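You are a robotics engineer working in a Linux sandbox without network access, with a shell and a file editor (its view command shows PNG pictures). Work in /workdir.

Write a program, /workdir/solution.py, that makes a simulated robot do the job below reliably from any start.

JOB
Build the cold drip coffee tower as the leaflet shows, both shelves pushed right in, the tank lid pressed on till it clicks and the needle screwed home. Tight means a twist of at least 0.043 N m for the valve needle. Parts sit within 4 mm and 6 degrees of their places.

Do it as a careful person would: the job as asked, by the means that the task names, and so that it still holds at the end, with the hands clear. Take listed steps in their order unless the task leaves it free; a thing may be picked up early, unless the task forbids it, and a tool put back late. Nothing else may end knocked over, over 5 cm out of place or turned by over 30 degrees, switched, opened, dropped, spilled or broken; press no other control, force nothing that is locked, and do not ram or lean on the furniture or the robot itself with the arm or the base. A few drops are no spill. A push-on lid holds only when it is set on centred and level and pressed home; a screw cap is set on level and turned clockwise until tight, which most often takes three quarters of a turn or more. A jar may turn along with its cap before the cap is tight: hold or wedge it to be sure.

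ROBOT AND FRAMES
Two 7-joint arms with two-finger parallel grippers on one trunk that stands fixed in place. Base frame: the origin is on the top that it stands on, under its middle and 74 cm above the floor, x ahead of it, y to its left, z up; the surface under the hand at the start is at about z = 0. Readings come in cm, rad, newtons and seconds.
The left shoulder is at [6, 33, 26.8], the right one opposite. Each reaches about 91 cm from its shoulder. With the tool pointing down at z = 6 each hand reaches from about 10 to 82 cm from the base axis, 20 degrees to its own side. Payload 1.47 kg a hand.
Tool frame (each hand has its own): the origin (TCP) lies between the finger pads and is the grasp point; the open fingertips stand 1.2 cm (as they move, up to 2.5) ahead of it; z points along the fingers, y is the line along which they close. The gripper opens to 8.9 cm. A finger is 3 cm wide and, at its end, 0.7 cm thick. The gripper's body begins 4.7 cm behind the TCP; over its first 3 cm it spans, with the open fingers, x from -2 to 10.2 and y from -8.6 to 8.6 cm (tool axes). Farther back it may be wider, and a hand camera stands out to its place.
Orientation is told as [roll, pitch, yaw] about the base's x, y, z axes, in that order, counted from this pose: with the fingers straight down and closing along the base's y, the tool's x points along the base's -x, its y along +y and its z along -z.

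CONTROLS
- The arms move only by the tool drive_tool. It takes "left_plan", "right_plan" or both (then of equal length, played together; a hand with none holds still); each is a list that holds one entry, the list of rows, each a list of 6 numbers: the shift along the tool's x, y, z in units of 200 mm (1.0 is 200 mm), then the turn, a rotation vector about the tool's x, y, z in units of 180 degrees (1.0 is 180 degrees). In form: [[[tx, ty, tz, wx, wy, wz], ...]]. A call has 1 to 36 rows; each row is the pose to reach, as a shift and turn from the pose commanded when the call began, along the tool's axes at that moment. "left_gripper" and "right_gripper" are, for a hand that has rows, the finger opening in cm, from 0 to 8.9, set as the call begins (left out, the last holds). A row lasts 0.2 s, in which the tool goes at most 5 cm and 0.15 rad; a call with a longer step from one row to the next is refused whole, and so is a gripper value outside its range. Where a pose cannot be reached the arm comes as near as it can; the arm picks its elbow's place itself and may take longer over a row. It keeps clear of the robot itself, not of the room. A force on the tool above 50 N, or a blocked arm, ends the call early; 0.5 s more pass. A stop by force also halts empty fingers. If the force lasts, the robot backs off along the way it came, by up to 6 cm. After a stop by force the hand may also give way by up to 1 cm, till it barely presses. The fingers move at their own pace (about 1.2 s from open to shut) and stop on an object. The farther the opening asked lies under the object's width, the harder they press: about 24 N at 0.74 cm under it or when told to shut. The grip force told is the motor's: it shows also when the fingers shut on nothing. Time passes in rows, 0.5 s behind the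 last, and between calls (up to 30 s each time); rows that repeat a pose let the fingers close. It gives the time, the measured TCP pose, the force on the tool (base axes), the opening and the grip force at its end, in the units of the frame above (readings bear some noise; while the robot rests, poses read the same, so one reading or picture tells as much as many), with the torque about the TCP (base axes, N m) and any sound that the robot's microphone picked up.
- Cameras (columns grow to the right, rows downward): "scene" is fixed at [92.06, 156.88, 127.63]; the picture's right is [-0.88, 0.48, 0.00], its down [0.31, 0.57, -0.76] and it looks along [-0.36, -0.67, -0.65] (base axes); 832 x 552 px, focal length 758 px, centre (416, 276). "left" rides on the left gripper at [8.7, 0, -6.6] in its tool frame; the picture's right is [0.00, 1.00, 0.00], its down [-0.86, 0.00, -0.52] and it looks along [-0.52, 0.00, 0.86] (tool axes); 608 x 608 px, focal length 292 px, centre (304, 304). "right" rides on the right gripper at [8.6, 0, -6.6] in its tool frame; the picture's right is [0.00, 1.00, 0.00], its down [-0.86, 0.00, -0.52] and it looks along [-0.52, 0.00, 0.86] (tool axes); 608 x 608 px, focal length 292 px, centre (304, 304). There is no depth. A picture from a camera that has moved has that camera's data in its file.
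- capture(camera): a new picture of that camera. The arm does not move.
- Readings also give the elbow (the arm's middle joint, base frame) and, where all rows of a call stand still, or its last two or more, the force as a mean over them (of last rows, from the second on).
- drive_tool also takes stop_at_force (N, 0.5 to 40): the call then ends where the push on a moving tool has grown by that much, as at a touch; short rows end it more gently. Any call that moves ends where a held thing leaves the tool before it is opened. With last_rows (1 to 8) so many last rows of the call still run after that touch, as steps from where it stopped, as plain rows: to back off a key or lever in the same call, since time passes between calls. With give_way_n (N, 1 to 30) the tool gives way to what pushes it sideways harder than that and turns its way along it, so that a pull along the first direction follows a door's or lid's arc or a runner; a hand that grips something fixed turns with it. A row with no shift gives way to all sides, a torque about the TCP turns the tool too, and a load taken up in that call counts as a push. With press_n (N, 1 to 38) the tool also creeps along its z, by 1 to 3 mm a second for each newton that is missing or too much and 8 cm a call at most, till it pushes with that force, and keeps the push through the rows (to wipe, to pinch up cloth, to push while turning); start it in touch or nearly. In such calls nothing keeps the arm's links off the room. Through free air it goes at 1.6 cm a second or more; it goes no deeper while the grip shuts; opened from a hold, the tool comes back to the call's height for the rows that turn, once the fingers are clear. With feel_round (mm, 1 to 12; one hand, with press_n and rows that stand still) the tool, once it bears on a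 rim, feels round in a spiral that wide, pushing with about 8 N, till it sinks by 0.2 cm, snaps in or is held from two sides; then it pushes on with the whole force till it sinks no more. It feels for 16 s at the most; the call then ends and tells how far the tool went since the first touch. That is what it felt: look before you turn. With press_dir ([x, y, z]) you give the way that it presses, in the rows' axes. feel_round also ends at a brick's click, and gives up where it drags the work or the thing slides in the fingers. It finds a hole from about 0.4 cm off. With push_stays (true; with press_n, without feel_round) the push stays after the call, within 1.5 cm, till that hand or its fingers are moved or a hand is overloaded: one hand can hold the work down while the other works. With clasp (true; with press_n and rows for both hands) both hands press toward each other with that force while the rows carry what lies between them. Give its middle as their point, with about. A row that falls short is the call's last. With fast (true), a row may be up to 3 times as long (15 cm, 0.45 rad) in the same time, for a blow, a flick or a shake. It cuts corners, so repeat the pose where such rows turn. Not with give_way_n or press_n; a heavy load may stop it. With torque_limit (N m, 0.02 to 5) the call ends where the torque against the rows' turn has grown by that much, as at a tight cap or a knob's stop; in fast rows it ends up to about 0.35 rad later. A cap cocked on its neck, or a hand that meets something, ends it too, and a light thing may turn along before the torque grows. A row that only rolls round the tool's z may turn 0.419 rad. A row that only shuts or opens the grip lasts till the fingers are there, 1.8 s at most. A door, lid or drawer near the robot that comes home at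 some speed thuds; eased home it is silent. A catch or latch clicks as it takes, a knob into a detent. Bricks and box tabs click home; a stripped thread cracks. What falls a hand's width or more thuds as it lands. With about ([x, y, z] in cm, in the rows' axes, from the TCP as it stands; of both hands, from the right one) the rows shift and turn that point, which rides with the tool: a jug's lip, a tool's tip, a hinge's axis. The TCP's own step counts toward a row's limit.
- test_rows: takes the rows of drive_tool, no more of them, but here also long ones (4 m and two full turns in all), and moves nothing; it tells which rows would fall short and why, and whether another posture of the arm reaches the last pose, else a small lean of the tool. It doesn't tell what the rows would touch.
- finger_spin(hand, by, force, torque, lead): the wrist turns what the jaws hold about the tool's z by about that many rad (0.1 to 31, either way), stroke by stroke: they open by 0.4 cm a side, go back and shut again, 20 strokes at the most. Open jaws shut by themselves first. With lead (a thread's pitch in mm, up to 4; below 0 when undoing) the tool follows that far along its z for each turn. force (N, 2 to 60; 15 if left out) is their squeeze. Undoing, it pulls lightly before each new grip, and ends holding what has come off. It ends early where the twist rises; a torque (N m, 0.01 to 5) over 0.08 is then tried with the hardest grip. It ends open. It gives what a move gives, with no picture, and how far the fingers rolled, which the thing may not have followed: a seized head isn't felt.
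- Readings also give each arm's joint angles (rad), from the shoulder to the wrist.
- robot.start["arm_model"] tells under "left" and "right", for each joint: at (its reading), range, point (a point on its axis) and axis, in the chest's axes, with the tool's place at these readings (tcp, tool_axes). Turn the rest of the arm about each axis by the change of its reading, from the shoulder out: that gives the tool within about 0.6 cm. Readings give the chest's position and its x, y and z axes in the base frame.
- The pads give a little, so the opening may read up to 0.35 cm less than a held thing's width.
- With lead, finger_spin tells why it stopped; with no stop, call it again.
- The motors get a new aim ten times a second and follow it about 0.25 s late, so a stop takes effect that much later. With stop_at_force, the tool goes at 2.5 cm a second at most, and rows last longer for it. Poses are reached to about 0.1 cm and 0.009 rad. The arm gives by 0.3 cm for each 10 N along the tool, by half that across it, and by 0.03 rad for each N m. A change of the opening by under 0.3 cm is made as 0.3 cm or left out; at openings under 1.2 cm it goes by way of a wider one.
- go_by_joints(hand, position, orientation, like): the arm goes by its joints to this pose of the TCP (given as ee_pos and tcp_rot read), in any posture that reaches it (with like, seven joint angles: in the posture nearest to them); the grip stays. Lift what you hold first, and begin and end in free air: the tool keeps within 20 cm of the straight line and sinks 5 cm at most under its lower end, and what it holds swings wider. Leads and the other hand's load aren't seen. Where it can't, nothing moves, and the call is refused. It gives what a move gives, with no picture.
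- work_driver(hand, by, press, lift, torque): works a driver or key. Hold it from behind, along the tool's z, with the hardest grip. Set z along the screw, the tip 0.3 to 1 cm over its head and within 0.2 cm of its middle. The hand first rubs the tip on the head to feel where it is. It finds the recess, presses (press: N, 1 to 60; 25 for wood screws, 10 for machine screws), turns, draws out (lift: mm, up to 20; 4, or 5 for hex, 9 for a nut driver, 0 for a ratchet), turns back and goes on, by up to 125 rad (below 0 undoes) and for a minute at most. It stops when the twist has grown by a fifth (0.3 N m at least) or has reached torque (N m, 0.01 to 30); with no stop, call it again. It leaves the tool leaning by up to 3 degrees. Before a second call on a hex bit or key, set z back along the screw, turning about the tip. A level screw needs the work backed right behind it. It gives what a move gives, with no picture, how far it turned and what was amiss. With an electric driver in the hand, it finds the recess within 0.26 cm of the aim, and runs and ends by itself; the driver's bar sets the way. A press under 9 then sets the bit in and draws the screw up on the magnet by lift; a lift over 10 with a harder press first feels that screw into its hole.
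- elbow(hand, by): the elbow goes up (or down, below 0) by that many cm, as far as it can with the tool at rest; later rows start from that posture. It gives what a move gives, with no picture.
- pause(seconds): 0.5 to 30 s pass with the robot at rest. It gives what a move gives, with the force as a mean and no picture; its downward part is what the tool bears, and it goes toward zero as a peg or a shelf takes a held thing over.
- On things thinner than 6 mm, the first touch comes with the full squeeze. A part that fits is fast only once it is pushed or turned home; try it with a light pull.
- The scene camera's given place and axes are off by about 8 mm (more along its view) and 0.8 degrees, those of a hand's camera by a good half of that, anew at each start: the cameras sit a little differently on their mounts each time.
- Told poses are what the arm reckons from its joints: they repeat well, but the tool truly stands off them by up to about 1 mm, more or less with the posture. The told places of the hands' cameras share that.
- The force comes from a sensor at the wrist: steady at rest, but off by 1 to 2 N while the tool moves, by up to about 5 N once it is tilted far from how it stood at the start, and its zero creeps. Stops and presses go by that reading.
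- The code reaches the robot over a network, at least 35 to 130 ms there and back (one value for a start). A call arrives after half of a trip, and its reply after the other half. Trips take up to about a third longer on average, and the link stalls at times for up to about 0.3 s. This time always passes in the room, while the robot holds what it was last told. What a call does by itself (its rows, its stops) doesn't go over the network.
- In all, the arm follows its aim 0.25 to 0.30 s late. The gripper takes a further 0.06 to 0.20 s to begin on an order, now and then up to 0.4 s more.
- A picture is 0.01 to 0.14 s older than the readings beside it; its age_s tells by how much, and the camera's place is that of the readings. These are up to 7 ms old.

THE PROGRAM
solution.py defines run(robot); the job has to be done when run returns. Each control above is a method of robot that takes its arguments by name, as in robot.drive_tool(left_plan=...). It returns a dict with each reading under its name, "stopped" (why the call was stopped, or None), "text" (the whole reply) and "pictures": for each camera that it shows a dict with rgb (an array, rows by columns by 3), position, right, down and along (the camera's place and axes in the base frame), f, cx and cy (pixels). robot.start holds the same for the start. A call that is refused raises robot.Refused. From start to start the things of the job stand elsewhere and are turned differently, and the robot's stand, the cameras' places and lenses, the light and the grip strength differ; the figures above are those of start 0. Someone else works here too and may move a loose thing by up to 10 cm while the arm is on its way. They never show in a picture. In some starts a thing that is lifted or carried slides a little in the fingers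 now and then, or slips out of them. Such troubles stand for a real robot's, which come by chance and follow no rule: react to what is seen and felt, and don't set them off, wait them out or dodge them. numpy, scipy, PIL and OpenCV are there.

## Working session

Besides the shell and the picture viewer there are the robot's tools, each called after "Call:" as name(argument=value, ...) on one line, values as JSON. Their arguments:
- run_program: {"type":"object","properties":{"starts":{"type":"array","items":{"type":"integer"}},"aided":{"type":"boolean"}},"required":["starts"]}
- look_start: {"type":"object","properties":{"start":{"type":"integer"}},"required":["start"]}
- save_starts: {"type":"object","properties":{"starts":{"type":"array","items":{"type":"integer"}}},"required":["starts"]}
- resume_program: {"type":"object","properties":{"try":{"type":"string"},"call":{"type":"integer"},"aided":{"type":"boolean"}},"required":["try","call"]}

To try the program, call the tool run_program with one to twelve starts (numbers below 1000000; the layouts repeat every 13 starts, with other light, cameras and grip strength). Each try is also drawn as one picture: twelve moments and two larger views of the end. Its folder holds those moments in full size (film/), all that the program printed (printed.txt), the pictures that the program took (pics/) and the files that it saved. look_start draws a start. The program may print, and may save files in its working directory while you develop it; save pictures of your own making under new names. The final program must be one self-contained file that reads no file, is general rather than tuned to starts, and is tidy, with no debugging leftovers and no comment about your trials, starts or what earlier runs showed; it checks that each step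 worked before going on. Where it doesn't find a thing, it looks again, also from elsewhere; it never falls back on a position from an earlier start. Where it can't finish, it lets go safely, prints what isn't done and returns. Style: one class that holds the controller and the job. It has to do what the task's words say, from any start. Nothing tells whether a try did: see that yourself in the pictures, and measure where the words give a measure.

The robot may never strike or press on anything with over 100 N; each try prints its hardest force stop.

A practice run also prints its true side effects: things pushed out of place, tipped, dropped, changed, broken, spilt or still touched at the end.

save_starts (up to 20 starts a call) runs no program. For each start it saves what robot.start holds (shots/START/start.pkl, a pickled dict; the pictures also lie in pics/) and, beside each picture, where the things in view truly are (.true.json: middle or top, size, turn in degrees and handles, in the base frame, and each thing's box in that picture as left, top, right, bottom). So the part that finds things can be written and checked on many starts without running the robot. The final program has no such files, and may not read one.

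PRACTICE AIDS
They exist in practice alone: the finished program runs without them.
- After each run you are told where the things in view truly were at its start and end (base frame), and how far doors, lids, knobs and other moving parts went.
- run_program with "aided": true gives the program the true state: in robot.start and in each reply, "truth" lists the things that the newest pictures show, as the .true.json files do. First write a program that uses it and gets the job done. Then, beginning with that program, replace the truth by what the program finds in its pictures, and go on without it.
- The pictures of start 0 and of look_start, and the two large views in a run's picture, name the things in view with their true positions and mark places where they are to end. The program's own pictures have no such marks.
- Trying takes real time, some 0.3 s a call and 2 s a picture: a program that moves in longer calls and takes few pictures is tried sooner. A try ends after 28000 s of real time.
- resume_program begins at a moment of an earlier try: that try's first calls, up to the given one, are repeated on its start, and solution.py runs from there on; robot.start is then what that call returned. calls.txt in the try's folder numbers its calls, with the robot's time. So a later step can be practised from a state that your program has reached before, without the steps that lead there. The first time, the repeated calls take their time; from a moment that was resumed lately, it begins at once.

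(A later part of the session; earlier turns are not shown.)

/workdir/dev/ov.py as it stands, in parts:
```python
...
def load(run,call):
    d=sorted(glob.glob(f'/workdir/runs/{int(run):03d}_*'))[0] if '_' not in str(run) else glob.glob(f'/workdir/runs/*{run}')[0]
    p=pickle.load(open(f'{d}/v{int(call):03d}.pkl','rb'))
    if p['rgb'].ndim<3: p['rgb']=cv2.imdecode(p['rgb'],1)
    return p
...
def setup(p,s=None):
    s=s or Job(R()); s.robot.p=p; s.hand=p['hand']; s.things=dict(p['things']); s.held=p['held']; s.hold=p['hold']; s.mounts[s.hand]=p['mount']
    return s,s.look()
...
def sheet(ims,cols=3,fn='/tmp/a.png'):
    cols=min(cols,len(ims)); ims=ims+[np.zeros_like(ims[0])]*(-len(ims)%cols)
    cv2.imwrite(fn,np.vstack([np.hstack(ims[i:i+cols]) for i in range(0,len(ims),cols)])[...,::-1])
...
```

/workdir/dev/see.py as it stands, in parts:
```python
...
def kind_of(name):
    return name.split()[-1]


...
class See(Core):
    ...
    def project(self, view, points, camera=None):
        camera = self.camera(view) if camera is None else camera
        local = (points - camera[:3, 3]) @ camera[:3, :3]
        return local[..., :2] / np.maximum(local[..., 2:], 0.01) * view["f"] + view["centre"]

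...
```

Call:
run_program(starts=[40,41,43,44,46,47,48,50], aided=true)

```text
start 40: the program ran to its end; ended at 426 s after 230 calls; force stops 0; side effects: tower tank was dropped, not set down; tower funnel was dropped, not set down; tower carafe was dropped, not set down; tower upright1 was dropped, not set down; tower needle was dropped, not set down; tower basket was dropped, not set down; picture: runs/045_start40/film.png
truly, at the start (base frame, cm): slate base middle [24.9, 31.5, 1.3], turned 25.0 degrees; slotted upright middle [21.5, -4.2, 12.8], turned 94.0 degrees; slotted shelf middle [37.5, 10.2, 0.5], turned 79.0 degrees; slotted upright middle [21.1, 1.3, 12.8], turned 94.0 degrees; slotted shelf middle [39.8, -12.3, 0.5], turned 145.0 degrees; coffee carafe middle [42.0, 47.2, 3.6], turned -91.0 degrees; funnel ring middle [54.2, 8.1, 0.9], turned -158.0 degrees; rubber collar middle [53.0, 56.1, 0.9], turned 90.0 degrees; brew glass middle [25.2, 47.5, 3.1], turned 45.0 degrees; coffee basket middle [50.2, 23.9, 2.0], turned -178.0 degrees; shower plate middle [50.5, 65.0, 1.2], turned -103.0 degrees; drip nozzle middle [47.2, 39.7, 1.2], turned -88.0 degrees; water tank middle [27.9, 69.9, 3.6], turned 172.0 degrees; tank lid middle [39.4, 64.2, 0.8], turned -151.0 degrees; valve needle middle [23.9, 17.3, 0.8], turned 4.0 degrees; parts block middle [21.1, 1.3, 2.3], turned 94.0 degrees
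truly, at the end (base frame, cm): slate base middle [24.9, 31.5, 1.3], turned 25.0 degrees; slotted upright middle [21.5, -4.2, 12.8], turned 94.0 degrees; slotted shelf middle [37.5, 10.2, 0.5], turned 79.0 degrees; slotted upright middle [49.0, 4.8, 12.3], turned 124.0 degrees; slotted shelf middle [39.8, -12.3, 0.5], turned 145.0 degrees; coffee carafe middle [43.2, 32.7, 3.6], turned 139.0 degrees; funnel ring middle [48.5, 46.7, 0.9], turned -132.0 degrees; rubber collar middle [45.1, 60.0, 0.9], turned -7.0 degrees; brew glass middle [24.1, 55.4, 2.5], turned 29.0 degrees; coffee basket middle [56.4, 35.0, 2.0], turned 178.0 degrees; shower plate middle [38.0, 50.4, 1.2], turned 87.0 degrees; drip nozzle middle [50.1, 19.0, 1.2], turned -123.0 degrees; water tank middle [27.3, 63.4, 3.7], turned -135.0 degrees; tank lid middle [45.7, 62.4, 2.3], turned -169.0 degrees; valve needle middle [36.1, -3.0, 0.8], turned -31.0 degrees; parts block middle [21.1, 1.3, 2.3], turned 94.0 degrees
#47 !! drive_tool heard: thud
#83 !! drive_tool heard: thud
#101 !! drive_tool heard: thud
#118 !! drive_tool heard: thud
#170 !! drive_tool heard: thud
#189 !! drive_tool heard: thud
#208 !! drive_tool heard: thud
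#224 !! drive_tool heard: thud
#230 DONE cpu 82

start 41: the program ran to its end; ended at 453 s after 236 calls; force stops 0; side effects: tower tank was dropped, not set down; tower brewer was dropped, not set down; tower carafe was dropped, not set down; tower funnel was dropped, not set down; tower upright1 was dropped, not set down; picture: runs/045_start41/film.png
truly, at the start (base frame, cm): slate base middle [30.6, 20.1, 1.3], turned 2.0 degrees; slotted upright middle [29.4, -2.9, 12.8], turned 110.0 degrees; slotted shelf middle [49.6, 17.3, 0.5], turned 8.0 degrees; slotted upright middle [27.6, 2.3, 12.8], turned 110.0 degrees; slotted shelf middle [51.3, -6.6, 0.5], turned 118.0 degrees; coffee carafe middle [39.0, 75.4, 3.6], turned 79.0 degrees; funnel ring middle [39.4, 47.5, 0.9], turned 169.0 degrees; rubber collar middle [51.3, 42.2, 0.9], turned 56.0 degrees; brew glass middle [47.1, 30.2, 3.1], turned 164.0 degrees; coffee basket middle [26.7, 33.0, 2.0], turned -71.0 degrees; shower plate middle [41.1, 39.5, 1.2], turned -30.0 degrees; drip nozzle middle [55.6, 30.1, 1.2], turned -18.0 degrees; water tank middle [30.2, 58.6, 3.6], turned 75.0 degrees; tank lid middle [52.7, 65.9, 0.8], turned -63.0 degrees; valve needle middle [36.5, 30.6, 0.8], turned 2.0 degrees; parts block middle [27.6, 2.3, 2.3], turned 110.0 degrees
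truly, at the end (base frame, cm): 
#45 !! drive_tool heard: thud
#64 !! drive_tool heard: thud
#109 !! drive_tool heard: thud
#126 !! drive_tool heard: thud
#161 !! drive_tool heard: thud
#178 !! drive_tool heard: thud
#195 !! drive_tool heard: thud
#230 !! drive_tool heard: thud
#236 DONE cpu 84

start 43: the program ran to its end; ended at 397 s after 222 calls; force stops 0; side effects: tower collar on the floor; tower needle on the floor; tower upright1 was dropped, not set down; tower basket was dropped, not set down; tower needle was dropped, not set down; tower carafe was dropped, not set down; picture: runs/045_start43/film.png
truly, at the start (base frame, cm): slate base middle [36.2, 22.2, 1.3], turned -105.0 degrees; slotted upright middle [20.9, -0.3, 12.8], turned 29.0 degrees; slotted shelf middle [46.8, -0.9, 0.5], turned 128.0 degrees; slotted upright middle [25.7, 2.4, 12.8], turned 29.0 degrees; slotted shelf middle [11.7, -18.4, 0.5], turned -84.0 degrees; coffee carafe middle [65.1, 24.2, 3.6], turned 122.0 degrees; funnel ring middle [60.5, 30.9, 0.9], turned 132.0 degrees; rubber collar middle [60.0, 16.5, 0.9], turned 101.0 degrees; brew glass middle [48.7, 37.0, 3.1], turned -32.0 degrees; coffee basket middle [51.5, 28.0, 2.0], turned 41.0 degrees; shower plate middle [55.1, 6.1, 1.2], turned -46.0 degrees; drip nozzle middle [72.7, 40.1, 1.2], turned -119.0 degrees; water tank middle [57.4, 42.7, 3.6], turned 177.0 degrees; tank lid middle [75.8, 29.8, 0.8], turned 19.0 degrees; valve needle middle [32.8, -11.1, 0.8], turned -137.0 degrees; leaflet middle [38.9, 64.6, 13.3], turned 34.0 degrees
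truly, at the end (base frame, cm): slate base middle [36.2, 22.2, 1.3], turned -105.0 degrees; slotted upright middle [20.9, -0.3, 12.8], turned 29.0 degrees; slotted shelf middle [46.8, -1.0, 0.5], turned 128.0 degrees; slotted upright middle [33.3, -7.9, 12.3], turned 27.0 degrees; slotted shelf middle [11.7, -18.4, 0.5], turned -84.0 degrees; coffee carafe middle [60.4, 64.9, 2.8], turned 124.0 degrees; funnel ring middle [62.3, 28.9, 0.9], turned 133.0 degrees; rubber collar middle [83.1, -31.5, -73.1], turned -22.0 degrees; brew glass middle [50.0, 51.7, 2.5], turned -19.0 degrees; coffee basket middle [45.4, 32.1, 2.4], turned 10.0 degrees; shower plate middle [38.1, 40.8, 1.2], turned 22.0 degrees; drip nozzle middle [55.2, 39.9, 1.2], turned -120.0 degrees; water tank middle [69.1, 45.1, 2.8], turned -31.0 degrees; tank lid middle [53.7, 16.9, 0.8], turned -12.0 degrees; valve needle middle [46.9, -6.0, -73.2], turned -4.0 degrees; parts block middle [25.7, 2.4, 2.3], turned 29.0 degrees
#46 !! drive_tool heard: thud
#63 !! drive_tool heard: thud
#80 !! drive_tool heard: thud
#97 !! drive_tool heard: thud
#114 !! drive_tool heard: thud
#131 !! drive_tool heard: thud
#148 !! drive_tool heard: thud
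#165 !! drive_tool heard: thud
#199 !! drive_tool heard: thud, thud, thud
#200 !! pause heard: thud, thud
#216 !! drive_tool heard: thud
#222 DONE cpu 54

start 44: the program ran to its end; ended at 409 s after 230 calls; force stops 0; side effects: tower funnel was dropped, not set down; tower nozzle was dropped, not set down; tower basket was dropped, not set down; picture: runs/045_start44/film.png
truly, at the start (base frame, cm): slate base middle [37.0, 19.4, 1.3], turned 48.0 degrees; slotted upright middle [8.2, 7.1, 12.8], turned 15.0 degrees; slotted shelf middle [42.5, 0.4, 0.5], turned 120.0 degrees; slotted upright middle [13.5, 8.5, 12.8], turned 15.0 degrees; slotted shelf middle [25.7, -11.2, 0.5], turned -133.0 degrees; coffee carafe middle [51.1, 35.5, 3.6], turned 137.0 degrees; funnel ring middle [48.4, 12.4, 0.9], turned -51.0 degrees; rubber collar middle [22.4, 27.2, 0.9], turned 14.0 degrees; brew glass middle [60.2, 14.7, 3.1], turned 30.0 degrees; coffee basket middle [61.1, 27.8, 2.0], turned -34.0 degrees; shower plate middle [71.8, 24.5, 1.2], turned -67.0 degrees; drip nozzle middle [52.2, 24.6, 1.2], turned -46.0 degrees; water tank middle [55.7, 49.6, 3.6], turned -139.0 degrees; tank lid middle [73.6, 36.5, 0.8], turned 77.0 degrees; valve needle middle [16.6, -5.2, 0.8], turned 116.0 degrees; leaflet middle [43.2, 63.6, 13.3], turned 43.0 degrees
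truly, at the end (base frame, cm): slate base middle [37.0, 19.4, 1.3], turned 48.0 degrees; slotted upright middle [8.2, 7.1, 12.8], turned 15.0 degrees; slotted shelf middle [42.5, 0.4, 0.5], turned 120.0 degrees; slotted upright middle [65.5, 28.5, 1.8], turned 83.0 degrees; slotted shelf middle [25.7, -11.2, 0.5], turned -133.0 degrees; coffee carafe middle [25.2, 38.9, 2.9], turned -115.0 degrees; funnel ring middle [50.5, 12.6, 0.9], turned -55.0 degrees; rubber collar middle [65.1, 42.0, 0.9], turned 54.0 degrees; brew glass middle [54.9, 49.3, 3.1], turned 58.0 degrees; coffee basket middle [41.1, 34.5, 2.0], turned -129.0 degrees; shower plate middle [75.7, 18.2, 1.2], turned -75.0 degrees; drip nozzle middle [60.3, 24.2, 1.2], turned -54.0 degrees; water tank middle [57.4, 36.5, 2.9], turned 162.0 degrees; tank lid middle [61.7, 42.2, 1.9], turned 163.0 degrees; valve needle middle [44.6, 41.6, 0.8], turned 102.0 degrees; leaflet middle [43.2, 63.6, 13.3], turned 43.0 degrees
#74 !! drive_tool heard: thud
#110 !! drive_tool heard: thud
#127 !! drive_tool heard: thud
#149 !! drive_tool heard: thud
#167 !! drive_tool heard: thud
#184 !! drive_tool heard: thud
#227 DONE cpu 63

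start 46: the program ran to its end; ended at 404 s after 229 calls; force stops 0; side effects: tower funnel was dropped, not set down; tower brewer was dropped, not set down; tower needle was dropped, not set down; picture: runs/045_start46/film.png
truly, at the start (base frame, cm): slate base middle [40.4, 22.4, 1.3], turned 47.0 degrees; slotted upright middle [7.8, 8.4, 12.8], turned 48.0 degrees; slotted shelf middle [43.2, 1.7, 0.5], turned -44.0 degrees; slotted upright middle [11.5, 12.5, 12.8], turned 48.0 degrees; slotted shelf middle [20.4, -10.5, 0.5], turned 111.0 degrees; coffee carafe middle [41.6, 40.8, 3.6], turned 85.0 degrees; funnel ring middle [55.9, 4.9, 0.9], turned -69.0 degrees; rubber collar middle [54.3, 29.7, 0.9], turned 6.0 degrees; brew glass middle [53.9, 15.5, 3.1], turned -81.0 degrees; coffee basket middle [63.1, 12.9, 2.0], turned -34.0 degrees; shower plate middle [64.9, 22.2, 1.2], turned -143.0 degrees; drip nozzle middle [49.3, 52.3, 1.2], turned -149.0 degrees; water tank middle [57.0, 49.2, 3.6], turned 45.0 degrees; tank lid middle [58.1, 39.0, 0.8], turned -38.0 degrees; valve needle middle [30.5, 34.5, 0.8], turned -70.0 degrees; leaflet middle [28.6, 59.7, 13.3], turned 42.0 degrees
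truly, at the end (base frame, cm): slate base middle [40.4, 22.4, 1.3], turned 47.0 degrees; slotted upright middle [7.8, 8.4, 12.8], turned 48.0 degrees; slotted shelf middle [43.2, 1.7, 0.5], turned -44.0 degrees; slotted upright middle [56.2, 6.4, 12.3], turned 107.0 degrees; slotted shelf middle [20.4, -10.5, 0.5], turned 111.0 degrees; coffee carafe middle [39.0, 43.5, 3.6], turned 88.0 degrees; funnel ring middle [59.2, 27.1, 0.9], turned -39.0 degrees; rubber collar middle [68.3, 65.4, 2.6], turned -121.0 degrees; brew glass middle [31.2, -1.3, 2.5], turned -122.0 degrees; coffee basket middle [54.5, 16.8, 2.0], turned -34.0 degrees; shower plate middle [20.9, 8.8, 1.2], turned 171.0 degrees; drip nozzle middle [49.3, 49.4, 1.2], turned -143.0 degrees; water tank middle [32.2, 11.1, 2.9], turned -46.0 degrees; tank lid middle [54.9, 35.5, 0.8], turned -40.0 degrees; valve needle middle [34.3, 35.1, 0.8], turned -56.0 degrees
#49 !! drive_tool heard: thud
#66 !! drive_tool heard: thud
#117 !! drive_tool heard: thud
#152 !! drive_tool heard: thud
#169 !! drive_tool heard: thud
#186 !! drive_tool heard: thud
#204 !! drive_tool heard: thud
#229 DONE cpu 63

start 47: the program ran to its end; ended at 387 s after 226 calls; force stops 0; side effects: tower upright1 was dropped, not set down; tower funnel was dropped, not set down; tower carafe was dropped, not set down; tower basket was dropped, not set down; tower brewer was dropped, not set down; tower needle was dropped, not set down; picture: runs/045_start47/film.png
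truly, at the start (base frame, cm): slate base middle [38.4, 19.3, 1.3], turned 42.0 degrees; slotted upright middle [8.7, 7.5, 12.8], turned 10.0 degrees; slotted shelf middle [44.6, -0.9, 0.5], turned -136.0 degrees; slotted upright middle [14.1, 8.4, 12.8], turned 10.0 degrees; slotted shelf middle [28.1, -10.1, 0.5], turned 118.0 degrees; coffee carafe middle [75.9, 27.0, 3.6], turned 174.0 degrees; funnel ring middle [53.3, 15.1, 0.9], turned 168.0 degrees; rubber collar middle [45.6, 47.3, 0.9], turned 12.0 degrees; brew glass middle [62.7, 17.8, 3.1], turned -140.0 degrees; coffee basket middle [63.3, 38.8, 2.0], turned 169.0 degrees; shower plate middle [72.7, 47.2, 1.2], turned 43.0 degrees; drip nozzle middle [63.3, 54.8, 1.2], turned -154.0 degrees; water tank middle [52.7, 36.8, 3.6], turned -149.0 degrees; tank lid middle [82.2, 39.4, 0.8], turned 154.0 degrees; valve needle middle [36.8, 35.4, 0.8], turned -25.0 degrees; leaflet middle [33.8, 58.3, 13.3], turned 44.0 degrees
truly, at the end (base frame, cm): 
#46 !! drive_tool heard: thud
#63 !! drive_tool heard: thud
#83 !! drive_tool heard: thud
#100 !! drive_tool heard: thud
#135 !! drive_tool heard: thud
#152 !! drive_tool heard: thud
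#169 !! drive_tool heard: thud
#187 !! drive_tool heard: thud
#204 !! drive_tool heard: thud
#220 !! drive_tool heard: thud
#226 DONE cpu 59

start 48: the program ran to its end; ended at 421 s after 237 calls; force stops 0; side effects: tower brewer was dropped, not set down; tower carafe was dropped, not set down; tower basket was dropped, not set down; tower funnel was dropped, not set down; tower upright1 was dropped, not set down; picture: runs/045_start48/film.png
truly, at the start (base frame, cm): slate base middle [35.4, 31.7, 1.3], turned 86.0 degrees; slotted upright middle [29.9, 0.1, 12.8], turned 68.0 degrees; slotted shelf middle [51.7, 27.2, 0.5], turned -102.0 degrees; slotted upright middle [31.9, 5.2, 12.8], turned 68.0 degrees; slotted shelf middle [47.6, -2.1, 0.5], turned 94.0 degrees; coffee carafe middle [28.1, 63.1, 3.6], turned -144.0 degrees; funnel ring middle [18.0, 34.9, 0.9], turned 54.0 degrees; rubber collar middle [40.9, 51.3, 0.9], turned 116.0 degrees; brew glass middle [32.5, 51.4, 3.1], turned 6.0 degrees; coffee basket middle [16.7, 23.9, 2.0], turned 84.0 degrees; shower plate middle [51.3, 62.4, 1.2], turned 172.0 degrees; drip nozzle middle [50.2, 50.8, 1.2], turned -138.0 degrees; water tank middle [26.4, 75.0, 3.6], turned 30.0 degrees; tank lid middle [52.7, 74.3, 0.8], turned -134.0 degrees; valve needle middle [11.1, 11.0, 0.8], turned -65.0 degrees; parts block middle [31.9, 5.2, 2.3], turned 68.0 degrees
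truly, at the end (base frame, cm): slate base middle [35.4, 31.7, 1.3], turned 86.0 degrees; slotted upright middle [29.9, 0.1, 12.8], turned 68.0 degrees; slotted shelf middle [51.7, 27.2, 0.5], turned -102.0 degrees; slotted upright middle [32.5, 55.6, 12.3], turned 158.0 degrees; slotted shelf middle [47.6, -2.1, 0.5], turned 94.0 degrees; coffee carafe middle [23.6, 61.9, 3.6], turned -142.0 degrees; funnel ring middle [46.8, 15.7, 0.9], turned -138.0 degrees; rubber collar middle [40.9, 51.2, 0.9], turned 116.0 degrees; brew glass middle [26.4, 49.8, 3.1], turned 33.0 degrees; coffee basket middle [8.5, -18.7, 2.4], turned 75.0 degrees; shower plate middle [48.3, 63.7, 1.2], turned -172.0 degrees; drip nozzle middle [51.0, 43.8, 1.2], turned -135.0 degrees; water tank middle [34.5, 66.4, 2.9], turned 105.0 degrees; tank lid middle [24.2, 12.1, 0.8], turned 155.0 degrees; valve needle middle [49.9, 50.9, 0.8], turned 31.0 degrees; leaflet middle [4.8, 66.0, 13.3], turned 93.0 degrees
#41 !! drive_tool heard: thud
#58 !! drive_tool heard: thud
#76 !! drive_tool heard: thud
#98 !! drive_tool heard: thud
#115 !! drive_tool heard: thud
#145 !! drive_tool stopped in row 1 (left hand): the held thing left the tool; the commanded pose is now the measured one
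#191 !! drive_tool heard: thud
#231 !! drive_tool heard: thud
#237 DONE cpu 85

start 50: the program ran to its end; ended at 337 s after 185 calls; force stops 0; side effects: tower upright1 was dropped, not set down; tower brewer was dropped, not set down; tower basket was dropped, not set down; tower carafe was dropped, not set down; tower nozzle was dropped, not set down; picture: runs/045_start50/film.png
truly, at the start (base frame, cm): slate base middle [42.7, 25.9, 1.3], turned 28.0 degrees; slotted upright middle [21.1, 6.5, 12.8], turned 53.0 degrees; slotted shelf middle [46.0, 5.6, 0.5], turned 55.0 degrees; slotted upright middle [24.5, 10.9, 12.8], turned 53.0 degrees; slotted shelf middle [32.1, -6.4, 0.5], turned -58.0 degrees; coffee carafe middle [43.5, 54.7, 3.6], turned -103.0 degrees; funnel ring middle [55.9, 17.2, 0.9], turned 85.0 degrees; rubber collar middle [64.1, 29.1, 0.9], turned -46.0 degrees; brew glass middle [34.0, 40.6, 3.1], turned -136.0 degrees; coffee basket middle [47.4, 45.0, 2.0], turned 146.0 degrees; shower plate middle [55.4, 36.5, 1.2], turned 31.0 degrees; drip nozzle middle [58.5, 47.4, 1.2], turned -81.0 degrees; water tank middle [69.7, 57.6, 3.6], turned -50.0 degrees; tank lid middle [75.6, 52.5, 0.8], turned 133.0 degrees; valve needle middle [28.0, 35.4, 0.8], turned 77.0 degrees; parts block middle [24.5, 10.9, 2.3], turned 53.0 degrees
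truly, at the end (base frame, cm): slate base middle [42.7, 25.9, 1.3], turned 28.0 degrees; slotted upright middle [21.1, 6.5, 12.8], turned 53.0 degrees; slotted shelf middle [46.0, 5.6, 0.5], turned 55.0 degrees; slotted upright middle [31.8, 52.6, 0.6], turned -41.0 degrees; slotted shelf middle [32.1, -6.4, 0.5], turned -58.0 degrees; coffee carafe middle [46.3, 64.1, 3.6], turned 68.0 degrees; funnel ring middle [59.9, 68.4, 0.9], turned 158.0 degrees; rubber collar middle [42.1, 53.9, 2.2], turned -109.0 degrees; brew glass middle [52.6, 39.5, 2.5], turned -124.0 degrees; coffee basket middle [31.9, 34.3, 2.0], turned -178.0 degrees; shower plate middle [55.4, 36.2, 1.2], turned 15.0 degrees; drip nozzle middle [45.8, 52.7, 1.2], turned -53.0 degrees; water tank middle [21.3, -2.2, 2.9], turned 159.0 degrees; tank lid middle [51.2, 46.8, 0.8], turned 119.0 degrees; valve needle middle [27.7, 35.3, 0.8], turned 175.0 degrees; leaflet middle [24.3, 65.2, 13.3], turned 55.0 degrees
#57 !! drive_tool heard: thud
#74 !! drive_tool heard: thud
#91 !! drive_tool heard: thud
#109 !! drive_tool heard: thud
#126 !! drive_tool heard: thud
#143 !! drive_tool heard: thud
#179 !! drive_tool heard: thud
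#185 DONE cpu 52
```

```bash
cd /workdir; cat /tmp/all.txt | cut -c1-150 | grep -v "grasp\|drag\|set down"; grep -h "DROP\|ERR" runs/045*/log.txt | cut -d' ' -f3- -s >/dev/null; grep -h "DROP\|ERR" runs/045*/log.txt | sed 's/^#[0-9]* DROP //; s/first //; s/[(),\x27]//g; s/ yaw.*//; s/ tilt / t/' | sort -k1,1 -k2.2n | awk '{k=$1; $1=""; a[k]=a[k] " |" $0} END{for(k in a) print k, a[k]}'; grep -h "search leaflet" runs/045*/log.txt | cut -c1-70 | paste - -
```

```text
basket  | h13 [3.2 -8.1] 2.4 t78 | h13 [7.2 -8.0] 2.4 t78 | h17 [10.1 0.1] 2.0 t180 | h21 [-4.8 -6.6] 2.0 t0 | h21 [7.6 9.5] 2.0 t0 | h25 [-14.8 -32.4] 2.4 t78 | h6 [-1.1 -2.1] 2.0 t0 | h7 [-1.0 0.4] 2.0 t0
#98  | ERR plate there is no room for the hand
tank  | h10 [-6.8 -1.3] 2.9 t90 | h10 [6.7 6.7] 2.9 t90 | h15 [-0.7 0.7] 3.6 t0 | h18 [-0.5 1.9] 3.7 t38 | h25 [13.6 -2.4] 2.9 t90 | h5 [-2.7 -7.5] 2.9 t90 | h9 [-0.3 0.3] 3.6 t0 | h9 [2.6 7.9] 2.9 t90
lid  | h10 [-0.6 -1.9] 0.8 t0 | h19 None | h21 [-0.8 1.3] 1.7 t161 | h22 None | h23 [-0.1 0.9] 2.3 t45 | h24 [-0.5 0.7] 0.8 t0 | h25 [12.7 1.8] 1.9 t155 | h8 [0.9 -1.6] 0.8 t0
upright  | h14 [0.1 -0.1] 12.3 t0 | h15 None | h15 [0.2 0.3] 12.3 t0 | h16 [0.2 -0.1] 12.3 t0 | h18 None | h22 [-13.9 -0.3] 0.6 t90 | h3 [0.7 -1.0] 12.3 t0 | h7 [13.5 0.1] 1.8 t90
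plate  | h10 [-1.6 4.4] 1.2 t0 | h16 [1.0 2.0] 1.2 t143 | h17 [-4.1 -2.4] 1.2 t0 | h18 [1.2 0.9] 1.2 t143 | h21 [2.7 -8.6] 1.2 t0 | h24 [11.7 -4.2] 1.2 t0 | h7 [0.0 -0.0] 1.2 t0
needle  | h21 None | h21 [-12.7 -7.5] 0.8 t82 | h21 [13.7 1.8] -73.2 t82 | h24 [2.8 0.7] 0.8 t82 | h4 [-0.4 -1.8] 0.8 t82 | h6 None | h6 [-4.4 1.2] 0.8 t82
ring  | h10 None | h12 [-0.3 0.2] 0.9 t0 | h15 [-0.5 2.0] 0.9 t0 | h16 None | h21 None | h26 [-1.5 -0.8] 0.9 t0 | h26 [-2.3 1.7] 0.9 t0 | h3 [-0.9 0.7] 0.9 t0
#167  | ERR needle there is no room for the hand
glass  | h12 [0.1 0.1] 3.1 t0 | h12 [0.6 9.6] 2.5 t90 | h12 [8.7 -5.7] 2.5 t90 | h16 [7.5 3.9] 2.5 t90 | h19 [15.9 -1.4] 2.5 t90 | h5 [-0.1 -0.1] 3.1 t0 | h5 [-3.7 5.9] 2.5 t90 | h9 [2.6 8.0] 2.5 t90
nozzle  | h10 [-0.8 -0.3] 1.2 t0 | h17 [1.0 -0.3] 1.2 t0 | h18 [-0.7 1.8] 1.2 t0 | h24 None | h4 [0.7 0.1] 1.2 t0 | h5 [1.3 -0.5] 1.2 t0 | h7 None | h7 [-0.2 -0.0] 1.2 t0
collar  | h10 None | h15 None | h16 None | h19 [-0.4 -1.5] 0.9 t0 | h20 None | h23 [6.8 40.0] 2.6 t90 | h24 [-5.6 -24.1] 1.9 t0 | h5 None
carafe  | h13 [-2.1 -10.5] 2.9 t90 | h20 [0.3 0.2] 3.6 t0 | h21 [-9.9 2.1] 2.9 t90 | h24 None | h25 [18.2 21.7] 2.8 t90 | h26 [6.4 -16.8] 3.6 t180 | h4 [-5.8 4.5] 2.9 t90 | h8 [-1.5 0.1] 3.6 t0
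#1 search leaflet 0.42 [10.88 63.42 13.60 y90.3 t59.6]	#35 search leaflet 0.66 [10.88 66.09 13.60 y90.3 t59.6]
#1 search leaflet 0.25 [15.96 63.51 13.60 y76.1 t59.6]	#32 search leaflet 0.47 [13.17 64.33 13.60 y84.0 t59.6]
#1 search leaflet 0.61 [39.14 64.45 13.60 y34.0 t59.6]	#27 search leaflet 0.60 [40.03 62.87 13.60 y33.8 t59.6]
#1 search leaflet 0.82 [44.13 60.71 13.60 y42.5 t59.6]	#25 search leaflet 0.55 [44.73 62.06 13.60 y43.2 t59.6]
#1 search leaflet 0.52 [30.71 59.82 13.60 y37.9 t59.6]	#27 search leaflet 0.48 [29.75 58.24 13.60 y42.5 t59.6]
#1 search leaflet 0.77 [36.80 57.45 13.60 y42.9 t59.6]	#27 search leaflet 0.49 [35.43 56.80 13.60 y44.0 t59.6]
#1 search leaflet 0.47 [6.39 60.64 13.60 y92.1 t59.6]	#29 search leaflet 0.55 [6.80 66.03 13.60 y92.8 t59.6]
#1 search leaflet 0.92 [27.22 63.07 13.60 y54.6 t59.6]	#26 search leaflet 0.36 [26.98 63.27 13.60 y53.3 t59.6]
```

```bash
cd /workdir; cat > dev/fallen.py <<'E'
import sys; sys.path.insert(0,'/workdir/dev')
from surv import *
PAL=np.array([(128,128,128),(180,255,255),(255,255,255),(255,120,200),(60,70,100),(0,0,0),(0,0,0),(0,200,170),(60,120,255),(255,200,0),(150,70,40),(200,150,90),(255,0,255),(0,90,0)],np.uint8)
def cases():
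    for d in sorted(glob.glob('/workdir/runs/045*')):
        run=os.path.basename(d); vs=sorted(int(f[-7:-4]) for f in glob.glob(d+'/v*.pkl'))
        for m in re.finditer(r'#(\d+) DROP ([a-z ]+) h(\d+)',open(d+'/log.txt').read()):
            n=int(m.group(1)); yield run,m.group(2),[c for c in vs if n-7<c<=n]
def truth(ps,name):
    ts=[t for p in ps for t in p['truth'] if t['name'].split()[-1]==kind_of(name) and not (name in UPRIGHTS and abs(t['centre'][2]-12.8)<.15)]
    return ts[-1] if ts else None
if __name__=='__main__':
    ims=[]; seen={}
    for run,name,calls in cases():
        ps=[load(run,c) for c in calls]; t=truth(ps,name)
        if not t or not t['tilt'] or name=='needle' or seen.get(name,0)>=(4 if name=='basket' else 2): continue
        s,v=setup(ps[-1]); x,y=s.project(v,np.array(t['centre'])).astype(int); h=70 if name in UPRIGHTS else 40
        if not(h<x<608-h and h<y<540): continue
        seen[name]=seen.get(name,0)+1; print(run[-2:],name,t['tilt'],end=' | ')
        ims.append(cv2.resize(np.hstack([ps[-1]['rgb'][y-h:y+h,x-h:x+h],PAL[v['labels'][y-h:y+h,x-h:x+h]]]),(360,180),interpolation=cv2.INTER_CUBIC))
    sheet(ims,4)
E
python3 dev/fallen.py; cat /tmp/all.txt | cut -c1-150 | grep -v "grasp\|drag\|set down"
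```

```text
40 tank 38 | 40 glass 90 | 40 carafe 180 | 40 plate 143 | 40 lid 45 | 41 glass 90 | 41 carafe 90 | 43 tank 90 | 43 basket 78 | 44 basket 180 | 44 lid 155 | 44 first upright 90 | 47 basket 78 | 48 plate 143 | 50 first upright 90 | 
```

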